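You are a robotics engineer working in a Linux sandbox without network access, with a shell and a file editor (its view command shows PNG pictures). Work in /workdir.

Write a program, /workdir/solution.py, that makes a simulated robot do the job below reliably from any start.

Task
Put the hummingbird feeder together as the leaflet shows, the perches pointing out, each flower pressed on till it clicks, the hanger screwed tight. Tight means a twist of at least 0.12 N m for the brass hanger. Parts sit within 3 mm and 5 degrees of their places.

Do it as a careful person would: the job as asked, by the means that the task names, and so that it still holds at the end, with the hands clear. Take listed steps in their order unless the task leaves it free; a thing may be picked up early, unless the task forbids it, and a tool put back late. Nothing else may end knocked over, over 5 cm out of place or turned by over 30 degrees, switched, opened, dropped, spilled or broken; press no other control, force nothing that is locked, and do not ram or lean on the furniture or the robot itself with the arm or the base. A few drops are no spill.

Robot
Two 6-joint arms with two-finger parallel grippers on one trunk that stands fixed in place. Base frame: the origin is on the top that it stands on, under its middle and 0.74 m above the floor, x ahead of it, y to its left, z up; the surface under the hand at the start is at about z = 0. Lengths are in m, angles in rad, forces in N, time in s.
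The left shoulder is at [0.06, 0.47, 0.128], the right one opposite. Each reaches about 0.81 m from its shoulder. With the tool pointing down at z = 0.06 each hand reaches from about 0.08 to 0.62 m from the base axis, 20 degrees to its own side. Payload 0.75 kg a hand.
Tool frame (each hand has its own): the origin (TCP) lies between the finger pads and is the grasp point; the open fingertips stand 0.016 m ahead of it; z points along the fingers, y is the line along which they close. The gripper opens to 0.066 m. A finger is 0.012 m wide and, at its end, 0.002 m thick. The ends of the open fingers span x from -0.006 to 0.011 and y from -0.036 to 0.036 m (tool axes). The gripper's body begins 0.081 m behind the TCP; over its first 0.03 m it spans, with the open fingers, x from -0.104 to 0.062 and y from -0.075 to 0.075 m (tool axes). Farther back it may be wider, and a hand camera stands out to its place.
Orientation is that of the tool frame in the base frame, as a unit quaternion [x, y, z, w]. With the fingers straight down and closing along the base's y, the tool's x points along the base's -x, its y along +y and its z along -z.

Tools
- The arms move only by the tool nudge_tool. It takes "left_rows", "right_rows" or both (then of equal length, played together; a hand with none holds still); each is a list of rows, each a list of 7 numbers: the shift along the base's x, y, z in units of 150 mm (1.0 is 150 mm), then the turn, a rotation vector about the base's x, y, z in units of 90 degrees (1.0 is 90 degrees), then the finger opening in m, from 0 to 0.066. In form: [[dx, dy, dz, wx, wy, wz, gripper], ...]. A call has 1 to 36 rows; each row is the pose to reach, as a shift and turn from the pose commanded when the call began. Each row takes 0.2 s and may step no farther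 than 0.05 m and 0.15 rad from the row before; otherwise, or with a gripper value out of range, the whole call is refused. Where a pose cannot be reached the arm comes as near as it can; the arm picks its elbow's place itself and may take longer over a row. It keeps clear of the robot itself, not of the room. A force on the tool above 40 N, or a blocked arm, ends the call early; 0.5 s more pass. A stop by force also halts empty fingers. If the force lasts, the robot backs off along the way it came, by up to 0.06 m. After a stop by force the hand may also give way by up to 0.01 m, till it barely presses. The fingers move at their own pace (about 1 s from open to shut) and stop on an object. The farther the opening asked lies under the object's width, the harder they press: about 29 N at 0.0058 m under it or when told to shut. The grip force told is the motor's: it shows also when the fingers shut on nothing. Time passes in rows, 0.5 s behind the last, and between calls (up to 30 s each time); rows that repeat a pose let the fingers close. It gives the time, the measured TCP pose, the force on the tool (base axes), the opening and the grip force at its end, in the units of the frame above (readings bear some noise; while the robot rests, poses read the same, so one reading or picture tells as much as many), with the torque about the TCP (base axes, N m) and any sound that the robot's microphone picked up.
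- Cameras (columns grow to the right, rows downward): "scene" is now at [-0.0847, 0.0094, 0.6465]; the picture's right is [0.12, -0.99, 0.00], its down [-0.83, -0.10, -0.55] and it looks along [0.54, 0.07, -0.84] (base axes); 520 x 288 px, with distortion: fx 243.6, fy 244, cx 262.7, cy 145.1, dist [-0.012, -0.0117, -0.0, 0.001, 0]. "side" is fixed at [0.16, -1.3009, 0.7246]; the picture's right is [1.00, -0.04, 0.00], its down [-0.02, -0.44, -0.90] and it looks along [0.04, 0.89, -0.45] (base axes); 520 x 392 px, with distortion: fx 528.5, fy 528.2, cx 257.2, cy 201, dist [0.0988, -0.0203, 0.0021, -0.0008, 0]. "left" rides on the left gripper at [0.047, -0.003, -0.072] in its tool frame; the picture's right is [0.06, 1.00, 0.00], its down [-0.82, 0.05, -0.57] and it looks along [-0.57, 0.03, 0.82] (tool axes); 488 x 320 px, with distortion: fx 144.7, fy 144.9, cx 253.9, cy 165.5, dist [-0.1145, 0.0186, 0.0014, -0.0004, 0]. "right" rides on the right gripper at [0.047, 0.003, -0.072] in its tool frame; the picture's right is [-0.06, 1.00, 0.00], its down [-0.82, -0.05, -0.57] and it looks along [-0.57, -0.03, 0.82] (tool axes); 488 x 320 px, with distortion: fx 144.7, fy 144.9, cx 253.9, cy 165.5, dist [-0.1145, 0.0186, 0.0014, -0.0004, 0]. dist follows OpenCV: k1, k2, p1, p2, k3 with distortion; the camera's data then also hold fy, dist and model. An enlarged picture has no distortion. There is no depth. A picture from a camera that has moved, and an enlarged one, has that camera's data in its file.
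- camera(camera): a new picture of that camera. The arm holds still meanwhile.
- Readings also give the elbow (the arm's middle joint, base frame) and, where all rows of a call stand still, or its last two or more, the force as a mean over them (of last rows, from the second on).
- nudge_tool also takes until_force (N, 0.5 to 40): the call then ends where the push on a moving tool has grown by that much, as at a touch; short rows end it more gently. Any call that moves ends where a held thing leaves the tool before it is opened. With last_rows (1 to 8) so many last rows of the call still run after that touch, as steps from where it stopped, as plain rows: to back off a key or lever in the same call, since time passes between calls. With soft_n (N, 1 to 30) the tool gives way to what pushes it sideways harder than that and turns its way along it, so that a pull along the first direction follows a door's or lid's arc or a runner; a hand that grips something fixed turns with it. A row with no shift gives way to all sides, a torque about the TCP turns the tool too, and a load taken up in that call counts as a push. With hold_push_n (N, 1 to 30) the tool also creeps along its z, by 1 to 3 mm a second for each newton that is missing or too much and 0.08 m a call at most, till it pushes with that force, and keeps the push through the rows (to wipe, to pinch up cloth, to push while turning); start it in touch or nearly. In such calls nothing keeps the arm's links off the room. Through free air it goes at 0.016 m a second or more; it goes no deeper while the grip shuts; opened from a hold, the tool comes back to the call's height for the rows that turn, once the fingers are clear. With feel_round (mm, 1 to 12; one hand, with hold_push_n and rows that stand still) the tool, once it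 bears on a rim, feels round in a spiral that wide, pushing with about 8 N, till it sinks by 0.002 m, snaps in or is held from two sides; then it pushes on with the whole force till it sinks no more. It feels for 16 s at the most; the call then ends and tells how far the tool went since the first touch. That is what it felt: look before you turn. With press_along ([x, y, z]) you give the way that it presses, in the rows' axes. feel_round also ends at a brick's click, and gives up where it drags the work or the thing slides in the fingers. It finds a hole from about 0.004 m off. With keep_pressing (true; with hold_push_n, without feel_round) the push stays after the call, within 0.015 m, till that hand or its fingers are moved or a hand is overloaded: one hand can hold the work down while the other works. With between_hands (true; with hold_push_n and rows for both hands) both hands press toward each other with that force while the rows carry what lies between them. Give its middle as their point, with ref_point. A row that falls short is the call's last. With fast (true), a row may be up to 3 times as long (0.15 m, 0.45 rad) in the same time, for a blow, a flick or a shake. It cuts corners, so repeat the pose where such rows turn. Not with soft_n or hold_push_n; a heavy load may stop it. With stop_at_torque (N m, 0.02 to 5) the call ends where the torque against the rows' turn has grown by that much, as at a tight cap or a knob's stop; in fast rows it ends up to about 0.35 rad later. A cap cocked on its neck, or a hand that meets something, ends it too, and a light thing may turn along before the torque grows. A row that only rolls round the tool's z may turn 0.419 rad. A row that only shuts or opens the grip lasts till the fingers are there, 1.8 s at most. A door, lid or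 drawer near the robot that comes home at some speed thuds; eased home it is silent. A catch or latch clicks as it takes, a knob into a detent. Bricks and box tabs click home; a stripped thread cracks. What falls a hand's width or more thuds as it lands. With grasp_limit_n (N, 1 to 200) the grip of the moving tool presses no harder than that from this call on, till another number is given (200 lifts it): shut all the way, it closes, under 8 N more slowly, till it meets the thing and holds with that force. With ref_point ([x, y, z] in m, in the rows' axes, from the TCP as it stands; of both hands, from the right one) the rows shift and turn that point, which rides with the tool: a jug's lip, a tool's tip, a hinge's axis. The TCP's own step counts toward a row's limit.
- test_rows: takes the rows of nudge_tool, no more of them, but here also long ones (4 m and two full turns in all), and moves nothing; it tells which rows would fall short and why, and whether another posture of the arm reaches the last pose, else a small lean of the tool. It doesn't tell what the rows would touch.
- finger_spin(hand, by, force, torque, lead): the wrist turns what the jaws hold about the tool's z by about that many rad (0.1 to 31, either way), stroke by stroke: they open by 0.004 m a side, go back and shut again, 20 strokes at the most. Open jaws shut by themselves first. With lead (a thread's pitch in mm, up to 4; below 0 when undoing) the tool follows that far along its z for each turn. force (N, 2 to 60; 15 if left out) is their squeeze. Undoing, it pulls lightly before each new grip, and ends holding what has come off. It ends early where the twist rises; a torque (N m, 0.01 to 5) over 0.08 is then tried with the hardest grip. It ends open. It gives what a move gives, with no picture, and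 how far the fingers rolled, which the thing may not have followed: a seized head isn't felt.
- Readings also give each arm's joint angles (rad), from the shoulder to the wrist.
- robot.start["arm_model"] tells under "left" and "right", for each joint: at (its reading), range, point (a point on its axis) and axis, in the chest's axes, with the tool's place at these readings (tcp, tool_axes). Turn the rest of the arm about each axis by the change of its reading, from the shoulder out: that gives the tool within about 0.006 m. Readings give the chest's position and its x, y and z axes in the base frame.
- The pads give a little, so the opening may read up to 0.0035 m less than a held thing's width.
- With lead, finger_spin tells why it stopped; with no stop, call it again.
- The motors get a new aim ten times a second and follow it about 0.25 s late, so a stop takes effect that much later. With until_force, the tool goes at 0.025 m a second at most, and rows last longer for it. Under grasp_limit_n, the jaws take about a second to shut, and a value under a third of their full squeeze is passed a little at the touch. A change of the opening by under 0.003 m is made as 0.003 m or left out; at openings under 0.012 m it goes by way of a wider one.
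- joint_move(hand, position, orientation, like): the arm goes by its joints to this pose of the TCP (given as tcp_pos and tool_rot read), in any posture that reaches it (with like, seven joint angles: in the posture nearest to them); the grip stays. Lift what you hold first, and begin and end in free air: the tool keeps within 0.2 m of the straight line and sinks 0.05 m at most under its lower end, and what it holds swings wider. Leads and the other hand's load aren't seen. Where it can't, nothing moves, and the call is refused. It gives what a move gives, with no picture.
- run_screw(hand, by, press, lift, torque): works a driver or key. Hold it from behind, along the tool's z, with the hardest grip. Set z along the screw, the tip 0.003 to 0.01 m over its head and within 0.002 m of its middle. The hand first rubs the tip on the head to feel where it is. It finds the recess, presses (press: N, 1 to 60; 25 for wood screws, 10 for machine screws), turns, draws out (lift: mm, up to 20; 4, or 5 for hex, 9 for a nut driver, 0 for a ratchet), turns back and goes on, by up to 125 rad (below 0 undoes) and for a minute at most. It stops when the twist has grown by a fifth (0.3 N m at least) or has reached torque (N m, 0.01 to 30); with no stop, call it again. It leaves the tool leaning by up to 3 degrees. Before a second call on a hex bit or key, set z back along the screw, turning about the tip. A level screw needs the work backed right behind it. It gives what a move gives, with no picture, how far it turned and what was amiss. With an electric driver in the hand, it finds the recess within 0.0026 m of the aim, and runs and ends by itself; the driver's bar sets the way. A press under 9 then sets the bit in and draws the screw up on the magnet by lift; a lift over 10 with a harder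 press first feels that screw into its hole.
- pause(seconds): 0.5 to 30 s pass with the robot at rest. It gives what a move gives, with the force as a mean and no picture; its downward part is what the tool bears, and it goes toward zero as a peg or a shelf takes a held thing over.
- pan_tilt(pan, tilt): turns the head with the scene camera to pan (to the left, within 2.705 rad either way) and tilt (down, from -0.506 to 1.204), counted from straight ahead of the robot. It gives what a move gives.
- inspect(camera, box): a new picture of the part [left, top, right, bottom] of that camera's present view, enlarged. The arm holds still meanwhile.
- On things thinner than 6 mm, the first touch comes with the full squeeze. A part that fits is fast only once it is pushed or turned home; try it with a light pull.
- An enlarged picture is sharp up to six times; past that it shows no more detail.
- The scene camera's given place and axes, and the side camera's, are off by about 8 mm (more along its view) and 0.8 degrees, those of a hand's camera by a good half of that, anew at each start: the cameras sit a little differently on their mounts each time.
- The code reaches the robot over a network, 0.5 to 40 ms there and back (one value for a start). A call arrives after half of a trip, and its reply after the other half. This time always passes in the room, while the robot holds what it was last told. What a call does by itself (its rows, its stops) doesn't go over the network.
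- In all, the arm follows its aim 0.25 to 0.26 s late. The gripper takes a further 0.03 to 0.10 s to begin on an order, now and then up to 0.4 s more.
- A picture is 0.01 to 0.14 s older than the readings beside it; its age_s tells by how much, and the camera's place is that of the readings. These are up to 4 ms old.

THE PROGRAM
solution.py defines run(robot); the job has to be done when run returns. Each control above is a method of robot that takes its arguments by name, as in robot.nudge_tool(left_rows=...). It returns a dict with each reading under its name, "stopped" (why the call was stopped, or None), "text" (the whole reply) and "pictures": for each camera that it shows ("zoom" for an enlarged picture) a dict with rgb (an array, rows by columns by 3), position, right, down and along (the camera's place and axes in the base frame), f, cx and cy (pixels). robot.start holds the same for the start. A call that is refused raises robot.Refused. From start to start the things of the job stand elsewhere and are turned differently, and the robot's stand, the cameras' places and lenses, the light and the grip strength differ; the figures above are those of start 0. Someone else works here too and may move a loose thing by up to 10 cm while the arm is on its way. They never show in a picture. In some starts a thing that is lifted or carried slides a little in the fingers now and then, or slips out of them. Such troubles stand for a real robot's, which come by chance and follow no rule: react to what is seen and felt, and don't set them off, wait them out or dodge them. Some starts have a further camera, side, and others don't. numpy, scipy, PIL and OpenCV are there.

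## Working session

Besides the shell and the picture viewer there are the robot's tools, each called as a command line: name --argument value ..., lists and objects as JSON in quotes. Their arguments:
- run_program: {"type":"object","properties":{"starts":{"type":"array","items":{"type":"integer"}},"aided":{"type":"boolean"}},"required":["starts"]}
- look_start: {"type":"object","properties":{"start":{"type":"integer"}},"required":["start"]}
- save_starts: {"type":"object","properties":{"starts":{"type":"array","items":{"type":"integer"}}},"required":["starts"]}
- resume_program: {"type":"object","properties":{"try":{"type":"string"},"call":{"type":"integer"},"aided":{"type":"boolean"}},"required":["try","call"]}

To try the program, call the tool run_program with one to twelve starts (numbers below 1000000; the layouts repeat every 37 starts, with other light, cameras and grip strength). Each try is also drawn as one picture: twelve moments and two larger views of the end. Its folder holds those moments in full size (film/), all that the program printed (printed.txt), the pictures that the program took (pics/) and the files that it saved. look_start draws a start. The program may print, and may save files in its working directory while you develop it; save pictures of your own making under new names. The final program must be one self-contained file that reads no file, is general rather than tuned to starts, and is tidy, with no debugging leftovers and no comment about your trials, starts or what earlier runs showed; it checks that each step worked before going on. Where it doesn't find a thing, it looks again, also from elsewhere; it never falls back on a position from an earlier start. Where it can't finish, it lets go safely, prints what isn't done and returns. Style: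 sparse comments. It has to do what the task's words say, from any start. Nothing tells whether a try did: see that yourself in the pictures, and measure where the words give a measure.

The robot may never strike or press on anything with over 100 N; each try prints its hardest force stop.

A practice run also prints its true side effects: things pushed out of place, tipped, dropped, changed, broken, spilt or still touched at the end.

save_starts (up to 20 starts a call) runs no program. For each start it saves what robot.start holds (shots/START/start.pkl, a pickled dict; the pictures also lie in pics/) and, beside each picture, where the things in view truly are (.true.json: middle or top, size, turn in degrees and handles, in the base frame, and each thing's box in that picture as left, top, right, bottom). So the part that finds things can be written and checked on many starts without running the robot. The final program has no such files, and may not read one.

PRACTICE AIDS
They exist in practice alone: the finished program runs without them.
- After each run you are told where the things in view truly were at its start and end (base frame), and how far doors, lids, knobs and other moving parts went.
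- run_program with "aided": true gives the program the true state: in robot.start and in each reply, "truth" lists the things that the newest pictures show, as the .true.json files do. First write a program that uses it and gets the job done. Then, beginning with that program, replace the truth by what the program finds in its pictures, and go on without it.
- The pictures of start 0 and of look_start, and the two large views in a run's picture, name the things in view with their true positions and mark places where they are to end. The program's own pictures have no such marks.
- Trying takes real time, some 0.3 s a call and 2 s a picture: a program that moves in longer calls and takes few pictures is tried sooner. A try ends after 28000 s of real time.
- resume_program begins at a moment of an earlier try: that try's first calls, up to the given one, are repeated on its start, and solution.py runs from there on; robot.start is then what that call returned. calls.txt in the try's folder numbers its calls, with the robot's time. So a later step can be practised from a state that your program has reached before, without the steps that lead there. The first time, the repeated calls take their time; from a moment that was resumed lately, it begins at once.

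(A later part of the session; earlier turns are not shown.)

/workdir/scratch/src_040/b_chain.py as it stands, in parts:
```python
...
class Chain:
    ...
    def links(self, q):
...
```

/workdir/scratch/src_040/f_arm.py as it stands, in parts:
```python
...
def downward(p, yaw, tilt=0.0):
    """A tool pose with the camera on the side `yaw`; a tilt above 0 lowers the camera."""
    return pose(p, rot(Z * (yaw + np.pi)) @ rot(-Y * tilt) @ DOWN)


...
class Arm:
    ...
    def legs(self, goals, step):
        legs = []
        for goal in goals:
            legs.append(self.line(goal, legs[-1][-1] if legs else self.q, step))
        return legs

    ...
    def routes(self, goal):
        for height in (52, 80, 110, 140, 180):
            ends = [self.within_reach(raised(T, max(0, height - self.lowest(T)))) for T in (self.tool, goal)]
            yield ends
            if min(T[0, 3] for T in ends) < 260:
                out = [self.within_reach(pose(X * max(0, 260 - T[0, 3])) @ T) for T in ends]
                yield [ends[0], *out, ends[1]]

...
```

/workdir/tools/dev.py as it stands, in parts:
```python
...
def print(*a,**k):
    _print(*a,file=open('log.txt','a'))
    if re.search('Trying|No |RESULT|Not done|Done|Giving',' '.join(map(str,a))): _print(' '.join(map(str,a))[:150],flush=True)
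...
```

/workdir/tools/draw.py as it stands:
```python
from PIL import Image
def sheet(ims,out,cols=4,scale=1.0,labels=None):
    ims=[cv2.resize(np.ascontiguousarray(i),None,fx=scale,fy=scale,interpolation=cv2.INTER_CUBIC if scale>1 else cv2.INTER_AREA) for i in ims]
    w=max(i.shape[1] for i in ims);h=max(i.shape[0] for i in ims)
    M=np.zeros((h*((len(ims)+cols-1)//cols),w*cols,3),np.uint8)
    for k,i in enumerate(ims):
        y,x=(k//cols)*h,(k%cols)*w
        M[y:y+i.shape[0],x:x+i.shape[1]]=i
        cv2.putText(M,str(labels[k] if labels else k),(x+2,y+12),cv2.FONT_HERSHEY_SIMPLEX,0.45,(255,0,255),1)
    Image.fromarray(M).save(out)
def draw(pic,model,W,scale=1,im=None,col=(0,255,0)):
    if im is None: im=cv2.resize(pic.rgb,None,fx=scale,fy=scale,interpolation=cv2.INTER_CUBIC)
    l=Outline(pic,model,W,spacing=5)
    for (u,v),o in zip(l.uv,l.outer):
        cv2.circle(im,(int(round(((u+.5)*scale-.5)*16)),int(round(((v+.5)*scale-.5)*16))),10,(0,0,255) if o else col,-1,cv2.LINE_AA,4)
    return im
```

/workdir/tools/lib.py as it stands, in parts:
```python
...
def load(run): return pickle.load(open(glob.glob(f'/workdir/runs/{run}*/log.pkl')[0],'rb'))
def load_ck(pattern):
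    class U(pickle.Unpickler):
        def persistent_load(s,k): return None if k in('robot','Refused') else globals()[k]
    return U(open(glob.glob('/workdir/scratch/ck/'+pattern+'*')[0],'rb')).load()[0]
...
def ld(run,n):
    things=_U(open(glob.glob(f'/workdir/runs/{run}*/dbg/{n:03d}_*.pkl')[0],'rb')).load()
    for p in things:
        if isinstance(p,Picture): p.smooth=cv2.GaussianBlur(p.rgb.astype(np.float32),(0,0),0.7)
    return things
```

```bash
cd /workdir && cat src/g_sight.py src/h_calibrate.py; cat tools/dev.py; cat scratch/full.py
```

```text
TABLE = ((20, -500), (510, 520))
# The ring in which a part's colour should show, and the one in which it should not.
BLOTS = {BASIN: (0, 64, 99, 101), COVER: (0, 68, 85, 95), GASKET: (61, 72, 42, 52), MOAT: (0, 22, 45, 55),
         FLOWER: (0, 15, 45, 55), PERCH: (0, 9, 45, 55), GUARD: (0, 7, 17, 23), HANGER: (0, 10, 45, 55)}


class TopView:
    """Pictures redrawn as if seen from straight above, at the height of the parts."""

    STEP = 1.5

    def __init__(self, pics, low, high, z=15.0):
        self.low = np.array(low[:2], float)
        grid = np.meshgrid(*(np.arange(a, b, self.STEP) for a, b in zip(low[:2], high[:2])), indexing="ij")
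        self.P = np.stack([*grid, np.full(grid[0].shape, z)], -1)
        self.smooth, self.tints = np.full(self.P.shape, (115, 130, 120), np.float32), {}
        P = self.P.reshape(-1, 3)
        for pic in pics:
            uv = pic.pixels(P)
            seen = pic.shows(uv, 1)
            seen[seen] = np.isinf(pic.depth(P[seen], pic.hidden, 3.5))
            seen = seen.reshape(grid[0].shape)
            self.smooth[seen] = sample(pic.smooth, uv.reshape(*seen.shape, 2))[seen]

    def pixels(self, P):
        return ((P[..., :2] - self.low) / self.STEP)[..., ::-1]

    def ring(self, inner, outer):
        s = np.arange(-int(outer / self.STEP), int(outer / self.STEP) + 1) * self.STEP
        r = np.hypot(*np.meshgrid(s, s))
        return ((r >= inner) & (r <= outer)).astype(np.uint8)

    def mean(self, image, inner, outer):
        ring = self.ring(inner, outer)
        return cv2.filter2D(image, -1, ring / ring.sum(), borderType=cv2.BORDER_REPLICATE)

    def heights(self):
        things = cv2.morphologyEx(ramp(clutter(self), 0.3, 0.7), cv2.MORPH_OPEN, self.ring(0, 2))
        return cv2.dilate(np.maximum(10 * tint(self, "wood"), 36 * things), self.ring(0, 14))

    def distances(self, taken):
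        return np.minimum(cv2.distanceTransform((~taken).astype(np.uint8), cv2.DIST_L2, 5), 1e3) * self.STEP

    def spots(self, kind, count=8):
        """Where a part of this kind may be, the likeliest place first."""
        own, sizes = tint(self, kind.colour), BLOTS[kind]
        if sizes[1] < 30:
            large = self.distances(own < 0.4) > sizes[1] + 13
            own = own * (self.distances(large) > sizes[1] + 22)
        if kind is PERCH:
            own = cv2.morphologyEx(own, cv2.MORPH_CLOSE, self.ring(0, 6))
        outside = cv2.dilate(self.mean(own, 0, 5), self.ring(*sizes[2:])) if kind is BASIN else self.mean(own, *sizes[2:])
        likely = (self.mean(own, *sizes[:2]) - outside) * (self.P[..., 0] < 500 - sizes[1])
        if kind is HANGER:
            loop = self.mean(own, 10, 15) - self.mean(own, 0, 8.5) - self.mean(own, 19, 24)
            likely *= 0.3 + ramp(cv2.dilate(loop, self.ring(44, 62)), 0.2, 0.45)
        for body, radius in (((0, 0, 0), 65), ((60, 470, 0), 100), ((60, -470, 0), 100)):
            likely[norm(flat(self.P) - body) < radius] = 0
        likely, found = likely * (likely >= cv2.dilate(likely, self.ring(0, 10))), []
        while len(found) < count and likely.max() > 0.1:
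            found.append(self.P.reshape(-1, 3)[likely.argmax()])
            likely[norm(self.P - found[-1]) < (42 if kind is PERCH else max(1.7 * sizes[1], 25))] = 0
        return found


def clutter(pic):
    return np.max([tint(pic, name) for name in ("red", "yellow", "brass", "green", "teal", "blue", "dark", "brown")], 0)


def attitudes(kind):
    """The ways a part may lie, each with a handicap for being unlikely and the degrees that it may be off."""
    def all_round(count, tip=0, spin=0, handicap=0.0, period=360, spread=12):
        R = rot(Y * tip * DEG) @ rot(Z * spin * DEG)
        return [(rot(Z * DEG * period * k / count) @ R, handicap, spread) for k in range(count)]

    if kind is PERCH:
        ways = [(0, 0, 0), (20, 0, 0.02), (-22, 0, 0.02), (20, 90, 0.02), (20, -90, 0.02), (-157, 0, 0.06),
                (50, 0, 0.08), (75, 0, 0.08), (-55, 0, 0.08), (-90, 0, 0.08), (70, 90, 0.08), (70, -90, 0.08)]
        return sum((all_round(24, *way) for way in ways), [])
    if kind is FLOWER:
        return (all_round(5, period=72, spread=2) + all_round(5, 180, 0, 0.05, 72, 2) + all_round(20, 77, 0, 0.02)
                + all_round(20, 72, 36, 0.02) + all_round(12, 25, 0, 0.08) + all_round(12, 50, 0, 0.06)
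                + all_round(12, 105, 0, 0.06))
    if kind is GUARD:
        return (all_round(1, spread=2) + all_round(1, 180, 0, 0.05, spread=2) + all_round(20, 78, 0, 0.03)
                + all_round(12, 35, 0, 0.12) + all_round(12, 112, 0, 0.1))
    if kind is HANGER:
        return sum((all_round(36, 98, spin) for spin in (0, 45, 90, 135)), all_round(8, period=180, spread=2))
    if kind is MOAT:
        return all_round(1, spread=4) + all_round(6, 168, 0, 0.08) + all_round(16, 82, 0, 0.08) + all_round(8, 25, 0, 0.06)
    return all_round(1, spread=5) + all_round(8, 22, 0, 0.06)


def by_holes(pic, W):
    """The cover's pose, turned so that its holes lie where it is least red."""
    holes = np.array([46 * heading(k * np.pi / 2) + 4 * heading(j * np.pi / 3) + 9.5 * Z for k in range(4) for j in range(6)])
    turned = [W @ turn(Z * a * DEG) for a in range(-44, 46, 2)]
    return min(turned, key=lambda V: sample(pic.smooth[..., 0] - pic.smooth[..., 1], pic.pixels(apply(V, holes))[None]).sum())


def worth(fit):
    return fit.score + 0.4 * fit.inner


def polish(pics, kind, W, prior, reach=3.0):
    swell = 200 / kind.radius ** 2 if len(pics) > 1 else 0.01
    fit = Fit(pics, kind.model, W, np.clip(reach * pics[0].scale(W[:3, 3]), 6, 18), prior, swell=swell)
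    if kind is COVER:
        W = fit.W = by_holes(pics[0], fit.W)
    return Fit(pics, kind.model, fit.W, 6, prior, W, swell)


def guesses(pic, kind, at, floors):
    """Poses that a part whose bulk shows at a point may have, each with its prior and handicap."""
    trials, uv = [], pic.pixels(at)
    marks = [kind.mark] + {PERCH: [29 * X + 3 * Z], HANGER: [54 * Z]}.get(kind, [])
    for floor, mark, (R, handicap, spread) in itertools.product(floors, marks, attitudes(kind)):
        height = (R @ mark)[2] - kind.lowest(pose(R=R)) + floor
        W, score = slide(pic, kind.model, pose(pic.ground(uv, height)[0] - R @ mark, R), 11 * pic.scale(at))
        trials.append((score - handicap + 0.15 * (spread < 6), handicap, spread, W))
    found, tried = [], []
    for score, handicap, spread, W in sorted(trials, key=lambda trial: -trial[0]):
        if len(tried) == 10 or score < 0.12:
            break
        if sum(angle(W[:3, 2], V[:3, 2]) < 0.4 for V in tried) < 3:
            tried.append(W)
            prior = trust(10, [spread, spread, 12], at=kind.mark)
            fit = polish([pic], kind, W, prior)
            if fit.score > 0.58 and fit.share > 0.4:
                found.append((worth(fit) - handicap, fit.W, prior, handicap))
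    return [guess[1:] for guess in sorted(found, key=lambda guess: -guess[0])[:6]]


def triangulated(pics, kind, W):
    """W, moved along the first picture's line of sight to where the second one shows the part."""
    V = slide(pics[1], kind.model, W, 13 * pics[1].scale(W[:3, 3]))[0]
    a, b = apply(W, kind.mark), apply(V, kind.mark)
    u, v = unit(a - pics[0].place[:3, 3]), unit(b - pics[1].place[:3, 3])
    return pose(u * np.linalg.lstsq(np.column_stack([u, -v]), b - a, rcond=None)[0][0]) @ W


def identify(pics, kind, guessed):
    """The guess that suits two pictures best, fitted to both, or None."""
    fits = []
    for W, prior, handicap in guessed:
        for start in (W, triangulated(pics, kind, W)):
            fit = polish(pics, kind, start, prior)
            if fit.score > 0.66 and kind.lowest(fit.W) > -6:
                fits.append((worth(fit) - handicap, fit))
    return max(fits, key=lambda pair: pair[0])[1] if fits else None


def follow_part(pic, kind, W):
    """A part's fit near a pose that was seen before. Only a wide part shows its height and lean in one picture."""
    height, lean = (8, 8) if kind.wide else (0.5, 1.5)
    prior = trust([10, 10, height], [lean, lean, 12], W[:3, :3].T, kind.mark)
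    slid = slide(pic, kind.model, W, 7 * pic.scale(W[:3, 3]))[0]
    return max((polish([pic], kind, start, prior, 2.0) for start in (W, raised(slid, W[2, 3] - slid[2, 3]))), key=worth)


def follow_basin(pic, model, W):
    """The basin's fit, with what is on it, near a pose that was seen before."""
    def fitted(start, degrees=0):
        prior, start = trust([8, 8, 4], [0.4, 0.4, 5]), start @ turn(Z * degrees * DEG)
        rough = Fit([pic], model, start, np.clip(4 * pic.scale(W[:3, 3]), 8, 18), prior)
        return Fit([pic], model, rough.W, 5, prior, start)

    best = fitted(W)
    if best.score < 0.85:
        slid = slide(pic, model, W, 16 * pic.scale(W[:3, 3]))[0]
        best = max([best] + [fitted(slid, degrees) for degrees in (0, -6, 6)], key=worth)
    return best


def search_basin(pic, model, at, yaw):
    """The basin's fit about a point, however it is turned."""
    starts = [slide(pic, model, pose(flat(at), rot(Z * (yaw + a * DEG))), 25 * pic.scale(at)) for a in range(-40, 46, 5)]
    starts = sorted(starts, key=lambda start: -start[1])[:3]
    return max((follow_basin(pic, model, W) for W, _ in starts), key=worth)


def fit_load(pic, load):
    """The held part's fit. The jaws leave it free only to slide along their faces and to swing about their line."""
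    kind, W = load.kind, pic.tool @ load.H
    line = load.H[:3, :3].T @ Y
    loose = kind is FLOWER
    prior = trust([2, 1 if loose else 0.3, 1.5], [4 if loose else 1, 4, 1 if kind is PERCH else 10],
                  frame(Z, np.cross(line, Z)), load.point)
    reach = np.clip(2.5 * pic.scale(W[:3, 3]), 8, 20)
    best = Fit([pic], kind.model, W, reach, prior)
    if worth(best) < 1.0 and best.score < 0.92:
        moves = [(0, 0, 0, a) for a in (-12, 12, -25, 25, -42, 42)] + [(3, 0, 0, 0), (-3, 0, 0, 0), (0, 0, 3.5, 0)]
        for *shift, degrees in moves:
            start = swung(pose(pic.tool[:3, :3] @ shift) @ W, pic.tool[:3, 1] * degrees * DEG, apply(W, load.point))
            fit = Fit([pic], kind.model, Fit([pic], kind.model, start, reach, prior).W, 8, prior)
            best = fit if worth(fit) > worth(best) + 0.06 and fit.score > best.score - 0.05 else best
    return best
def fit_fingers(arm, pics):
    """The fingers' fit in the camera's axes, which tells where the camera sits on the hand."""
    seen = [copy.copy(pic) for pic in pics]
    for pic in seen:
        pic.place, pic.hidden = np.eye(4), []
    model, told = fingers(arm.gap), inv(arm.told_mount)
    starts = [slide(seen[0], model, nudged(told, [0, 0, dz, 0, 0, 0]), seen[0].f / 12)[0] for dz in (-4, 0, 4)]
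    return max((Fit(seen, model, W, 12, trust(5, 0.4), told) for W in starts + [inv(arm.mount)]), key=lambda f: f.score)


def solve_offsets(arm, sights, guess):
    """Zero errors of the joints, and the basin's pose, from how the camera saw the basin in several postures."""
    def basin(x):
        return pose([x[6], x[7], 0]) @ guess @ turn(Z * x[8] * DEG)

    def misfit(x):
        out = [x[:6] / 3, x[6:] / [10, 10, 3]]
        for q, seen, root in sights:
            camera = arm.chain.forward(q + x[:6] * DEG) @ arm.mount
            out.append(root @ difference(seen, inv(camera) @ basin(x)))
        return np.concatenate(out)

    x = least_squares(misfit, np.r_[arm.offsets / DEG, 0, 0, 0], loss="soft_l1", f_scale=2).x
    arm.offsets = x[:6] * DEG
    return basin(x), norm(misfit(x)[9:].reshape(-1, 6))


def whitening(fit):
    spread = np.linalg.inv(fit.weights + trust(50, 20)) * 4 + np.linalg.inv(trust(0.3, 0.12))
    return np.linalg.cholesky(np.linalg.inv(spread)).T


def sight_basin(pic, basin, sure):
    """The bare basin's fit from an arm whose errors are not yet known."""
    W = slide(pic, BASIN.model, basin, pic.f * (0.05 if sure else 0.2))[0]
    rough = [Fit([pic], BASIN.model, W @ turn(Z * a * DEG), 16, trust(20, 3)) for a in ((0,) if sure > 2 else (0, -6, 6))]
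    return max((Fit([pic], BASIN.model, fit.W, 6, trust(20, 3)) for fit in rough), key=lambda fit: fit.score)


def calibrate(arm, guess):
    """Learn the arm's errors by looking at the basin from all round. Gives the basin's pose."""
    pics, sights, basin, mounted = [], [], guess, False
    home = bearing(arm.shoulder - guess[:3, 3])
    views = ((300, 0, 0), (240, 0, 22), (240, 50, -22), (235, 100, 0), (330, 40, 0), (240, -30, -22), (235, -90, 15))
    arm.opening = 66
    for count, (distance, yaw, tilt) in enumerate(views, 1):
        middle = apply(basin, BASIN.mark)
        T = arm.facing(middle, distance, home + yaw * DEG, tilt * DEG, 26 * DEG)
        if not arm.admits(T):
            continue
        arm.move(T)
        tips = apply(arm.tool, [(x, y, z) for x in (-5, 20) for y in (-48, 48) for z in (15, -10)])
        pics.append(arm.picture(np.vstack([ball(middle, 105 if sights else 150), tips])))
        if len(pics) in (1, 3) or count == len(views):
            fit = fit_fingers(arm, pics)
            if fit.score > 0.5:
                arm.mount, mounted = inv(fit.W), True
        pic = arm.view(pics[-1], pics[-1].tool)
        fit = sight_basin(pic, basin, len(sights))
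        if fit.score > 0.6:
            sights.append((pic.q, inv(pic.place) @ fit.W, whitening(fit)))
            basin, misfits = solve_offsets(arm, sights, guess)
    if len(sights) < 5 or not mounted or np.sort(misfits)[-2] > 8:
        arm.offsets = np.zeros(6)
        raise Trouble(f"the views of the {arm.hand} hand do not agree")
    arm.limber()
    arm.known = True
    return basin
import pickle, time, os, glob, io, sys, traceback
np.set_printoptions(precision=1,suppress=True,linewidth=200)
exec(open('/workdir/tools/draw.py').read())
class Spy:
    def __init__(s,robot): s.r=robot; s.start=robot.start; s.Refused=robot.Refused; s.n=0; s.t=robot.start['t']; s.last=robot.start; s.truth={}; s.tests=0
    def __getattr__(s,k):
        f=getattr(s.r,k)
        def call(**kw):
            r=f(**kw); s.n+=1
            if 't' in r: s.t=r['t']; s.last=r
            if 'truth' in r and k in('inspect','camera'): s.truth=r['truth']
            for t in (r.get('truth') or {}).get('things',[]) if isinstance(r.get('truth'),dict) else r.get('truth') or []:
                if 'hanger' in t['name'] and t['centre'][2]>0.1 and k=='inspect': log('   HANGER',t['centre'],t['foot_top_z'],t['yaw'],t['tilt'])
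            if k=='test_rows': s.tests+=1; return r
            for line in r['text'].split('\n'):
                if line.strip() and 'stops so far' not in line and k not in('inspect','camera') and not re.match(r'(left|right)_(tcp|tool|contact|torque|finger|joint|elbow|mean)|t:|chest|head|picture|zoom|scene|truth|(left|right) joints allow',line): log('   >>',k,line[:400])
            return r
        return call
_print=print
def print(*a,**k):
    _print(*a,file=open('log.txt','a'))
    if re.search('Trying|No |RESULT|Not done|Done|Giving',' '.join(map(str,a))): _print(' '.join(map(str,a))[:150],flush=True)
def log(*a): print('[%4d %5.0f]'%(SPY.n,SPY.t),*a)
class _P(pickle.Pickler):
    def persistent_id(s,o):
        if isinstance(o,Spy): return 'robot'
        if o is getattr(SPY,'Refused',0): return 'Refused'
        if isinstance(o,Kind): return [k for k,v in globals().items() if v is o][0]
        if isinstance(o,type) and o.__name__ in globals() and globals()[o.__name__] is o and o.__module__==Spy.__module__: return o.__name__
class _U(pickle.Unpickler):
    def persistent_load(s,k): return SPY if k=='robot' else SPY.Refused if k=='Refused' else globals()[k]
def dump(name,*things):
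    os.makedirs('dbg',exist_ok=True); _P(open('dbg/'+name+'.pkl','wb')).dump(things)
def checkpoint(state,name):
    os.makedirs('/workdir/scratch/ck',exist_ok=True)
    r=SPY.pause(seconds=0.5)
    _P(open('/workdir/scratch/ck/%.1f_%s.pkl'%(SPY.t,'_'.join(map(str,r['left_tcp_pos']))),'wb')).dump((state,name,SPY.n))
    log('CHECKPOINT',name,'call',SPY.n,'t',SPY.t)
def restore():
    if SPY.start['t']==0: return None,None
    key=np.r_[SPY.t/100,SPY.start['left_tcp_pos']]
    def far(f):
        v=np.array(list(map(float,os.path.basename(f)[:-4].split('_')))); v[0]/=100
        return np.linalg.norm(v-key)
    f=min(glob.glob('/workdir/scratch/ck/*.pkl'),key=far); print('restore',f,far(f))
    state,name,SPY.n=_U(open(f,'rb')).load()
    state.__dict__.setdefault('asides',0)
    for arm in state.arms: arm.note(SPY.start); arm.command_present_pose()
    return state,name
NSHOW=[0]
def show(pic,tag,*fits):
    os.makedirs('dbg',exist_ok=True); im=pic.rgb.copy()
    for model,W in fits:
        try: draw(pic,model,W,1,im)
        except Exception: pass
    NSHOW[0]+=1; Image.fromarray(im).save('dbg/%03d_%s.jpg'%(NSHOW[0],tag.replace(' ','')),quality=92); return '#%d'%NSHOW[0]
def keep(tag,*things):
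    things=list(things)
    for k,p in enumerate(things):
        if isinstance(p,Picture): p=things[k]=copy.copy(p); p.smooth=None; p.tints={}
    dump('%03d_%s'%(NSHOW[0],tag.replace(' ','')),*things)
def fmt(W): return '%s tilt %.0f@%.0f yaw %.0f'%(W[:3,3],angle(W[:3,2],Z)/DEG,bearing(W[:,2])/DEG,bearing(W[:,0])/DEG)
def rel(A,B): return difference(A,B)/np.r_[1,1,1,DEG,DEG,DEG]
def ffmt(f): return 'score %.2f/%.2f share %.2f'%(f.score,f.inner,f.share)
def after(owner,name):
    def deco(g):
        f=getattr(owner,name) if owner else globals()[name]
        def h(*a,**k):
            t=time.process_time(); r=f(*a,**k); g(r,*a,**k)
            if time.process_time()-t>4 and not owner: log('   slow',name,'%.1f'%(time.process_time()-t))
            return r
        setattr(owner,name,h) if owner else globals().__setitem__(name,h)
    return deco
def spy(robot):
    global SPY
    SPY=Spy(robot); return SPY
def truth_near(p,name):
    T=[t for t in (SPY.truth.get('things',[]) if isinstance(SPY.truth,dict) else SPY.truth) if name in t['name']]
    return min(T,key=lambda t:norm(np.array(t['centre'])*1000-p)) if T else None
@after(None,'identify')
def _(f,pics,kind,guessed):
    t=f and truth_near(apply(f.W,kind.mark),kind.name.split()[-1])
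    log('identify',kind.name,*[show(pic,'id_'+kind.name,*([(kind.model,f.W)] if f else [])) for pic in pics],*((ffmt(f),fmt(f.W)) if f else ('NONE',)),*(('TRUE',np.array(t['centre'])*1000,t['foot_top_z'],t['tilt']) if t else ())); keep('id',*pics,kind,GUESS[0],t)
GUESS=[None]
@after(None,'guesses')
def _(g,pic,kind,at,floors):
    GUESS[0]=(at,floors)
    if not g: log('no guess',kind.name,at[:2],show(pic,'no_'+kind.name)); keep('no',pic,kind,at,floors)
@after(Arm,'send')
def _(r,arm,aims,**k):
    if r: log('   SHORT',r[:20],'wanted',np.array(aims[-1])*100,'q',arm.q*100,'slack',round(min(arm.chain.slack(q) for q in aims)))
@after(None,'follow_part')
def _(f,pic,kind,W):
    log('  follow',kind.name,show(pic,'fo_'+kind.name,(kind.model,f.W)),ffmt(f),rel(W,f.W)); keep('fo',pic,kind,W)
@after(None,'fit_load')
def _(f,pic,load):
    d=twist(load.H,inv(pic.tool)@f.W)
    log('  held',show(pic,'held_'+load.kind.name,(f.model,f.W)),ffmt(f),'hold moved',apply(inv(pic.tool)@f.W,load.point)-apply(load.H,load.point),d[3:]/DEG); keep('held',pic,load)
@after(Job,'fit_feeder')
def _(f,job,pic,at=None):
    log('  feeder',show(pic,'feeder',(f.model,f.W)),ffmt(f),fmt(f.W) if job.basin is None or at is not None else rel(job.basin,f.W)); keep('feeder',pic,job.basin,job.placed,at)
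@after(None,'sight_basin')
def _(f,pic,basin,sure): show(pic,'cal',(f.model,f.W)); f.score<0.75 and log('  cal view',NSHOW,ffmt(f))
@after(None,'solve_offsets')
def _(r,arm,sights,guess): arm.dev=r[1]
@after(None,'calibrate')
def _(B,arm,guess): log('calibrated',arm.hand,arm.offsets/DEG,fmt(B),'misfits',arm.dev,'mount',rel(arm.told_mount,arm.mount))
@after(Job,'survey')
def _(r,job):
    os.makedirs('dbg',exist_ok=True); NSHOW[0]+=1; Image.fromarray(job.top.smooth[::-1,::-1].astype(np.uint8)).save('dbg/%03d_top.jpg'%NSHOW[0],quality=92); keep('top',*job.pics,job.seen); log('survey #%d'%NSHOW[0])
@after(Job,'choose')
def _(r,job,arm,kind,fit,aims):
    g=r[0]; T=g.tool(fit.W); log('  grasp',arm.hand,getattr(r[1],'__name__','lay'),'width',g.hold.width,'pitch %.0f tilt %.0f side %.0f skew'%(angle(g.H[:3,2],-Z)/DEG,angle(T[:3,2],-Z)/DEG,camera_side(T)/DEG),rotvec(g.skew)/DEG,'tests',SPY.tests)
@after(Job,'pick')
def _(r,job,arm,grasp,W): log('  picked gap',arm.gap,'force',arm.reply[arm.hand+'_finger_force'])
@after(Job,'vantage')
def _(V,job,arm,T): log('  vantage',(V[:3,3]-T[:3,3]),'tilt %.0f side %.0f'%(angle(T[:3,2],-Z)/DEG,camera_side(T)/DEG),'at',T[:3,3])
@after(Job,'touch_down')
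def _(W,job,arm,T): log('  set down',fmt(W))
@after(None,'basin_site')
def _(W,arms,top,seen,bare): log('site',fmt(seen),'->',W is not None and fmt(W))
TRACK=[None]
@after(Arm,'follow')
def _(r,arm,path,free=True):
    if TRACK[0] is not None: TRACK[1].append('%s%s'%('' if free else '!',-arm.miss(TRACK[0]))+('' if free else 'F%.0f'%arm.force[2]))
@after(Arm,'feel')
def _(r,arm): TRACK[1].append('FELT%s gap %.1f'%(-arm.miss(TRACK[0]),arm.gap))
def tracked(name,pos):
    f=getattr(Job,name)
    def h(job,*a,**k):
        TRACK[:]=[a[pos],[]]
        try: r=f(job,*a,**k); return r
        finally: log('  '+name,' '.join(TRACK[1])); TRACK[:]=[None]
    setattr(Job,name,h)
tracked('lower',1); tracked('seat',1)
@after(Job,'press_flower')
def _(r,job,arm,goal): log('  pressed',r)
@after(Arm,'press')
def _(r,arm,force): TRACK[0] is None and log('   press',force,arm.tool[:3,3],arm.force)
def side_shot(P,r,tag,cam='side'):
    if cam in SPY.start['pictures']:
        lens=Picture(SPY.start['pictures'][cam]); pic=enlarged(SPY,cam,lens,lens.pixels(ball(np.array(P),r))); return show(pic,tag)
LIMIT=[12]
_recover=Job.recover
def recover(job):
    e=sys.exc_info()[1]
    if e is not None and not isinstance(e,Trouble): print('RESULT exception',repr(e)); print(traceback.format_exc())
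    if job.troubles>LIMIT[0]: raise SystemExit('too many troubles')
    _recover(job)
Job.recover=recover
@after(Job,'confirm')
def _(r,job,kind,arm=None):
    log('  confirm',kind.name,r,'real %.0f'%(time.time()-T0)); job.troubles+=not r
    if job.troubles>LIMIT[0]: raise SystemExit('too many troubles')
T0=time.time()
def judge(job):
    uv=job.eye.pixels(apply(job.basin,[[0,0,150]]))[0]; r=SPY.inspect(camera='scene',box=[int(uv[0]-20),int(uv[1]-22),int(uv[0]+20),int(uv[1])])
    r=SPY.camera(camera='scene'); T=r.get('truth')
    if not T: return
    T=T['things'] if isinstance(T,dict) else T
    b=[t for t in T if 'nectar' in t['name']][0]
    for t in T:
        d=(np.array(t['centre'])-b['centre'])*1000
        if norm(flat(d))<130: log('TRUTH',t['name'],'r %.1f at %.1f z %.0f'%(norm(flat(d)),wrap(bearing(d)-(b['yaw']+45)*DEG,np.pi/2)/DEG,t['centre'][2]*1000),t['foot_top_z'],'yaw',wrap(t['yaw']-b['yaw']-45,90),'tilt',t['tilt'])

ROLLS=[]
@after(Arm,'roll')
def _(r,arm,to,push): ROLLS.append('%.0f/%.0f'%(r*100,arm.force[2])); print('roll %.2f tq'%to,np.array(arm.reply[arm.hand+'_torque'])*100,'F',arm.force,'tips',apply(arm.tool,[0,0,TIPS[2]]),'gap %.1f'%arm.gap,file=open('roll.txt','a')) if 0 else _print('roll %.2f tq'%to,np.array(arm.reply[arm.hand+'_torque'])*100,'F',arm.force,'tips',apply(arm.tool,[0,0,TIPS[2]]),'gap %.1f'%arm.gap,file=open('roll.txt','a'))
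@after(Job,'unhand')
def _(r,job,arm,opening):
    if abs(arm.gap-arm.opening)>1.2: log('  GAP',arm.gap,arm.opening)
    if ROLLS: log('  stroke',' '.join(ROLLS),'tips',apply(inv(job.basin),apply(arm.tool,[0,0,TIPS[2]]))); ROLLS.clear()
_fit=Job.fit_one
def fit_one(job):
    k=job.missing()[0]; _fit(job)
    if not job.free_seats(k): job.use(None); checkpoint(job,k.name)
Job.fit_one=fit_one
def run(robot):
    robot=spy(robot); job,name=restore()
    try:
        if job is None:
            job=Job(robot); job.prepare(); job.use(None); checkpoint(job,"prepared")
        else: job.troubles=0
        job.assemble()
        job.review(job.arms[0], PERCH)
        job.assemble()
    except job.mishaps as trouble:
        print("Giving up:", trouble); print(traceback.format_exc())
    job.finish(); judge(job); side_shot(apply(job.basin,60*Z),130,'end','scene'); print('RESULT real %.0f s'%(time.time()-T0))
```

```bash
cd /workdir && cat tools/sub.py tools/lib.py tools/b.sh; echo ------; cat scratch/t3.py; echo -----; cat scratch/t4.py; echo -----; cat scratch/t5.py; echo ----; cat scratch/bench.py; ls runs | tail -20
```

```text
def sub(p,a,b):
    p='/workdir/'+p if '/' in p else __import__('glob').glob('/workdir/src/'+p+'_*.py')[0]
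    s=open(p).read(); assert s.count(a)==1,(p,a,s.count(a)); open(p,'w').write(s.replace(a,b))
def swap(p,name,new,indent='    '):
    import re,glob
    p=glob.glob('/workdir/src/'+p+'_*.py')[0]; s=open(p).read()
    if indent: m=re.search(r'    def %s\(self.*?(?=\n    def |\n    # |\n    @|\n\n\S|\Z)'%name,s,re.S)
    else: m=re.search(r'^def %s\(.*?(?=\n\n\S|\Z)'%name,s,re.S|re.M)
    assert m,name
    open(p,'w').write(s[:m.start()]+new.lstrip('\n')+s[m.end():])
import glob,pickle,sys
for _f in sorted(glob.glob('/workdir/src/[a-y]_*.py')):
    exec(compile(open(_f).read(),_f,'exec'))
np.set_printoptions(precision=2,suppress=True,linewidth=200)
exec(open('/workdir/tools/draw.py').read())
def load(run): return pickle.load(open(glob.glob(f'/workdir/runs/{run}*/log.pkl')[0],'rb'))
def load_ck(pattern):
    class U(pickle.Unpickler):
        def persistent_load(s,k): return None if k in('robot','Refused') else globals()[k]
    return U(open(glob.glob('/workdir/scratch/ck/'+pattern+'*')[0],'rb')).load()[0]
class _U(pickle.Unpickler):
    def persistent_load(s,k): return None if k in('robot','Refused') else globals()[k]
def ld(run,n):
    things=_U(open(glob.glob(f'/workdir/runs/{run}*/dbg/{n:03d}_*.pkl')[0],'rb')).load()
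    for p in things:
        if isinstance(p,Picture): p.smooth=cv2.GaussianBlur(p.rgb.astype(np.float32),(0,0),0.7)
    return things
cd /workdir && python3 tools/build.py src/[a-y]_*.py tools/dev.py "$@" && python3 -m py_compile solution.py && date
------
exec(open('/workdir/tools/lib.py').read())
import multiprocessing as mp,os
cv2.setNumThreads(1)
def overlap(pic, kind, W):
    s = np.linspace(-1, 1, 41) * (kind.radius + 3)
    P = apply(W, kind.mark) + np.stack(np.meshgrid(s, s), -1).reshape(-1, 2) @ pic.place[:3, :2].T
    P = P[pic.clear(P)]
    inside, own = np.isfinite(pic.depth(P, [(kind.model, W)], 0)), sample(tint(pic, kind.colour), pic.pixels(P)[None])[0]
    return (own * inside).sum() / max(1, np.maximum(own, inside).sum())
def one(f):
    things=_U(open(f,'rb')).load()
    if f.endswith('_id.pkl'): p0,p1,kind,(at,floors),t=things; pics=[p0,p1]
    else: p0,kind,at,floors=things; pics=[p0]; t=None
    if kind is not GUARD: return
    for p in pics: p.smooth=cv2.GaussianBlur(p.rgb.astype(np.float32),(0,0),0.7)
    pic=p0; trials=[]; uv=pic.pixels(at)
    for floor,(R,handicap,spread) in itertools.product(floors,attitudes(kind)):
        mark=kind.mark; height = (R @ mark)[2] - kind.lowest(pose(R=R)) + floor
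        W, score = slide(pic, kind.model, pose(pic.ground(uv, height)[0] - R @ mark, R), 11 * pic.scale(at))
        trials.append((score - handicap + 0.15 * (spread < 6), handicap, spread, W, overlap(pic,kind,W)))
    out=[];tried=[]
    for score,h,s,W,o in sorted(trials,key=lambda t:-t[0]-t[4]):
        if len(tried)==10: break
        if sum(angle(W[:3, 2], V[:3, 2]) < 0.4 for V in tried) < 3:
            tried.append(W); fit=polish([pic],kind,W,trust(10,[s,s,12],at=kind.mark))
            out.append((fit.score,fit.inner,overlap(pic,kind,fit.W),h,fit.W))
    b=max(out,key=lambda o:o[0]+.4*o[1]+o[2]-o[3]); uv=pic.pixels(apply(b[4],kind.mark))[0].astype(int)
    im=np.pad(draw(pic,kind.model,b[4]),((50,50),(50,50),(0,0)))[np.clip(uv[1],0,320):,np.clip(uv[0],0,488):][:100,:100]
    return f.split('/')[3][1:]+' '+os.path.basename(f)[:6],b[:3],angle(b[4][:3,2],Z)/DEG,(t or {}).get('tilt'),im
fs=sorted(f for r in('036','037','038','039','040') for s in('id','no') for f in glob.glob(f'/workdir/runs/{r}_*/dbg/*_{s}.pkl') if glob.glob(f[:-6]+'*beeguard.jpg'))
with mp.Pool(2) as P: R=[r for r in P.map(one,fs,1) if r]
R.sort(key=lambda r:-r[1][0]-r[1][2])
pickle.dump(R,open('scratch/t3.pkl','wb'))
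for k,r in enumerate(R):
    if k>60 and k<135: print(k,r[0],np.array(r[1]),round(r[2]),r[3])
sheet([r[4] for r in R[60:150]],'scratch/a.png',13,1.2,list(range(60,150)))
-----
exec(open('/workdir/tools/lib.py').read())
import multiprocessing as mp,os,time
cv2.setNumThreads(1)
def presence(pic, kind, W):
    P = apply(W, kind.points[::1 + len(kind.points) // 400])
    seen = (pic.depth(P, [(kind.model, W)], -0.8) < pic.depth(P, pic.hidden, 1.5)) & pic.shows(pic.pixels(P), 2)
    return (sample(tint(pic, kind.colour), pic.pixels(P[seen])[None]).mean() if seen.sum()>5 else 1), seen.mean()
def one(f):
    pic,basin,placed,at=_U(open(f,'rb')).load()
    if not placed: return []
    pic.smooth=cv2.GaussianBlur(pic.rgb.astype(np.float32),(0,0),0.7)
    model=BASIN.model
    for kind,goal in placed: model=model if kind is GASKET else model.plus(kind.model,goal)
    fit=follow_basin(pic.behind(*[(k.model,basin@g) for k,g in placed if k is GASKET]),model,basin) if at is None else search_basin(pic,model,at,bearing(basin[:,0]))
    if fit.score<0.6: return []
    out=[]; t=time.process_time()
    for i,(kind,goal) in enumerate(placed):
        rest=[(BASIN.model,fit.W)]+[(k.model,fit.W@g) for j,(k,g) in enumerate(placed) if j!=i]
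        out.append((f.split('/')[3][1:],int(os.path.basename(f)[:3]),at is not None,kind.name,i,*presence(pic.behind(*rest),kind,fit.W@goal)))
    return [o+(time.process_time()-t,) for o in out]
fs=sorted(f for r in('039_start1[0-4]','040') for f in glob.glob(f'/workdir/runs/{r}*/dbg/*_feeder.pkl'))
print(len(fs))
with mp.Pool(2) as P: R=sum(P.map(one,fs,4),[])
pickle.dump(R,open('scratch/t4.pkl','wb'))
-----
exec(open('/workdir/tools/lib.py').read())
job=load_ck('595.6'); arm=job.arms[1]
pic=ld('040_start18',206)[0]; arm.q=pic.q; arm.gap=arm.opening=66
print(arm.q,arm.tool,arm.clearance(arm.tool,66),arm.chain.allows(arm.q),arm.joints_for(arm.tool))
goal=downward([270,-560,200],np.pi); tall=job.tall()
least=min(8, *(arm.clearance(T, 66) - 2 for T in (arm.tool, goal)))
for stops in arm.routes(goal):
    try: legs=arm.legs(stops+[goal],40)
    except Trouble as e: print(e); continue
    across = np.array(sum(legs[1:-1], legs[0][-1:]))
    poses = [arm.chain.forward(q + arm.offsets) for q in across]
    print([int(arm.chain.allows(q)) for q in across],min(map(arm.lowest,poses)),[round(arm.clearance(T,66)) for T in poses],least)
    print(across[:3])
----
exec(open('/workdir/tools/lib.py').read())
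import time,os,multiprocessing as mp
cv2.setNumThreads(1)
CEN={'perch':(13.5,0,8),'bee guard':(0,0,12.5),'flower':(0,0,11),'ant moat':(0,0,12.5),'hanger':(0,0,30)}
def one(f):
    run=f.split('/')[3]; n=int(os.path.basename(f)[:3]); pic,other,kind,at,t,basin=ld(run+'/',n) if 0 else _U(open(f,'rb')).load()
    if sys.argv[1] not in kind.name and sys.argv[1]!='all': return
    for p in (pic,other): p.smooth=cv2.GaussianBlur(p.rgb.astype(np.float32),(0,0),0.7)
    t0=time.process_time(); reach=kind.radius+45
    spots=TopView([pic],at-reach-20,at+reach+20).spots(kind)
    fit=None
    if spots:
        spot=sorted(spots[:3],key=lambda s:norm(s-at))[0]
        g=guesses(pic,kind,spot,(5,)); fit=identify([pic,other],kind,g) if g else None
    dt=time.process_time()-t0
    if fit is None: s='NONE'; bad=True; d=None
    else:
        tilt=angle(fit.W[:3,2],Z)/DEG; d=apply(fit.W,CEN[kind.name])-np.array(t['centre'])*1000 if t else np.zeros(3)
        dtilt=tilt-t['tilt'] if t else 0
        bad=norm(d[:2])>11 or abs(d[2])>4.5 or abs(dtilt)>5 or fit.score<0.78
        s='score %.2f/%.2f d %s dtilt %.0f tilt %.0f low %.1f'%(fit.score,fit.inner,d,dtilt,tilt,kind.lowest(fit.W))
    ims=[draw(p,kind.model,fit.W) if fit else p.rgb for p in (pic,other)]
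    return run[4:],n,kind.name,bad,s,dt,ims,d,(t or {}).get('tilt'),fit and fit.score
fs=sorted(glob.glob('/workdir/runs/025_*/dbg/*_data.pkl'))
with mp.Pool(2) as P: R=[r for r in P.map(one,fs,1) if r]
ims=[];lab=[]
for r in R:
    if r[3] or (len(sys.argv)>2): print(*r[:3],r[4],'true tilt',r[8],'%.1fs'%r[5]); ims+=r[6]; lab+=['%s %d'%r[:2]]*2
for k in CEN:
    D=np.array([r[7] for r in R if r[2]==k and not r[3]])
    if len(D): print(k,len(D),'/',sum(r[2]==k for r in R),'mean',D.mean(0),'sd',D.std(0),'time %.1f'%np.mean([r[5] for r in R if r[2]==k]),'score %.2f'%np.mean([r[9] for r in R if r[2]==k and not r[3]]))
if ims: sheet(ims[:24],'/workdir/scratch/a.png',6,0.6,lab)
038_start5
038_start6
038_start7
038_start8
039_start10
039_start11
039_start12
039_start13
039_start14
039_start15
039_start16
039_start9
040_start17
040_start18
040_start19
040_start37
040_start46
040_start47
040_start49
040_start50
```

```bash
cd /workdir && ls shots | tr '\n' ' '; python3 - <<'E'
exec(open('/workdir/tools/lib.py').read())
R=pickle.load(open('scratch/t3.pkl','rb'))
print(len(R))
for k,r in enumerate(R):
    if k%6==0 or 95<k<135: print(k,r[0],np.array(r[1]),round(r[2]),r[3])
job=load_ck('595.6'); arm=job.arms[1]
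pic=ld('040_start18',206)[0]; arm.q=pic.q; arm.gap=arm.opening=66
goal=downward([270,-560,200],np.pi)
for stops in list(arm.routes(goal))[:4]:
    try: legs=arm.legs(stops+[goal],40)
    except Trouble as e: print(e); continue
    across = np.array(sum(legs[1:-1], legs[0][-1:]))
    print([tuple(arm.chain.links(q)[1][2][:2].round().astype(int).tolist()) for q in across])
E
```

```text
0 1 10 11 12 13 14 15 16 17 18 19 2 3 4 5 6 7 8 9 161
0 39_start15 118_id [0.96 0.87 0.84] 80 78
6 39_start16 103_id [0.96 0.86 0.76] 19 0
12 39_start9 101_id [0.97 0.94 0.72] 6 0
18 40_start49 091_id [0.96 0.91 0.7 ] 1 0
24 39_start16 117_id [0.93 0.85 0.72] 0 0
30 39_start16 110_id [1.   0.78 0.64] 1 0
36 39_start13 168_id [0.99 0.95 0.64] 8 0
42 39_start10 095_id [1.   0.89 0.62] 0 0
48 39_start12 107_id [0.99 0.91 0.61] 1 0
54 40_start19 098_id [0.98 0.94 0.59] 1 0
60 40_start17 093_id [0.94 0.8  0.6 ] 5 0
66 39_start11 091_id [0.92 0.9  0.6 ] 10 0
72 36_start2 099_id [0.93 0.8  0.58] 2 None
78 36_start5 148_id [0.98 0.93 0.49] 1 None
84 36_start4 114_id [0.86 0.75 0.59] 20 None
90 38_start5 091_id [0.84 0.93 0.52] 3 0
96 38_start8 093_id [0.96 0.87 0.31] 1 0
97 38_start8 086_id [0.97 0.9  0.3 ] 1 0
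98 40_start17 100_id [0.63 0.68 0.62] 70 78
99 40_start18 140_no [0.55 0.63 0.51] 71 None
100 40_start18 165_id [0.48 0.47 0.5 ] 76 None
101 39_start13 153_id [0.7  0.17 0.18] 13 None
102 40_start18 157_id [0.62 0.36 0.2 ] 5 None
103 40_start18 178_id [0.62 0.28 0.21] 7 None
104 40_start18 180_id [0.7  0.25 0.1 ] 2 None
105 40_start18 153_id [0.62 0.45 0.16] 3 None
106 39_start13 157_id [0.7  0.46 0.09] 74 None
107 39_start13 123_id [0.59 0.29 0.19] 4 None
108 39_start13 134_id [0.69 0.45 0.08] 5 None
109 40_start18 174_id [0.64 0.35 0.12] 176 None
110 39_start13 141_id [0.72 0.53 0.04] 10 None
111 40_start18 206_no [0.52 0.01 0.24] 1 None
112 40_start18 171_id [0.67 0.41 0.09] 176 None
113 39_start13 159_id [0.57 0.65 0.17] 60 None
114 40_start18 142_id [0.6  0.31 0.14] 37 None
115 40_start18 189_id [0.69 0.2  0.06] 58 None
116 40_start18 155_id [0.59 0.48 0.14] 7 None
117 40_start18 196_id [0.69 0.17 0.04] 3 None
118 40_start19 096_id [0.65 0.34 0.08] 5 None
119 39_start13 139_id [0.69 0.5  0.04] 10 None
120 40_start18 169_no [0.48 0.09 0.25] 84 None
121 39_start13 131_id [0.65 0.49 0.05] 1 None
122 39_start13 136_id [0.57 0.37 0.12] 179 None
123 39_start13 148_id [0.61 0.56 0.09] 68 None
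124 40_start18 176_id [0.48 0.4  0.21] 69 None
125 40_start18 194_id [0.59 0.34 0.09] 5 None
126 40_start18 166_no [0.47 0.39 0.2 ] 73 None
127 40_start18 190_no [0.48 0.54 0.17] 86 None
128 40_start18 167_no [0.5  0.23 0.15] 90 None
129 40_start18 158_no [0.57 0.37 0.08] 4 None
130 39_start13 146_no [0.53 0.31 0.13] 3 None
131 39_start13 155_id [0.61 0.37 0.04] 2 None
132 40_start18 172_no [0.57 0.45 0.07] 174 None
133 40_start18 159_no [0.5  0.3  0.15] 2 None
134 39_start13 121_no [0.53 0.32 0.11] 85 None
138 40_start18 150_no [0.52 0.32 0.11] 58 None
144 40_start18 199_no [0.48 0.26 0.09] 90 None
150 39_start13 126_no [0.44 0.4  0.11] 2 None
156 39_start13 145_no [0.4  0.99 0.1 ] 80 None
[(109, -622), (95, -647), (69, -668), (28, -680), (-26, -674), (-83, -643), (-125, -594), (-142, -541), (-141, -499), (-129, -469), (-112, -450), (-93, -439), (-74, -434), (-55, -432), (-36, -434), (-19, -438), (-1, -443)]
[(109, -622), (60, -639), (9, -625), (-19, -591), (-21, -553), (-5, -520), (22, -494), (14, -495), (7, -496), (0, -495), (-7, -493), (-12, -490), (-17, -486), (-20, -481), (-23, -476), (-24, -471), (-24, -465), (-22, -460), (-20, -455), (-16, -451), (-12, -448), (-7, -445), (-1, -443), (-1, -443)]
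[(109, -622), (95, -647), (69, -668), (28, -680), (-26, -674), (-83, -643), (-125, -594), (-142, -541), (-141, -499), (-129, -469), (-112, -450), (-93, -439), (-74, -434), (-55, -432), (-36, -434), (-19, -438), (-1, -443)]
[(109, -622), (60, -639), (9, -625), (-19, -591), (-21, -553), (-5, -520), (22, -494), (14, -495), (7, -496), (0, -495), (-7, -493), (-12, -490), (-17, -486), (-20, -481), (-23, -476), (-24, -471), (-24, -465), (-22, -460), (-20, -455), (-16, -451), (-12, -448), (-7, -445), (-1, -443), (-1, -443)]
```

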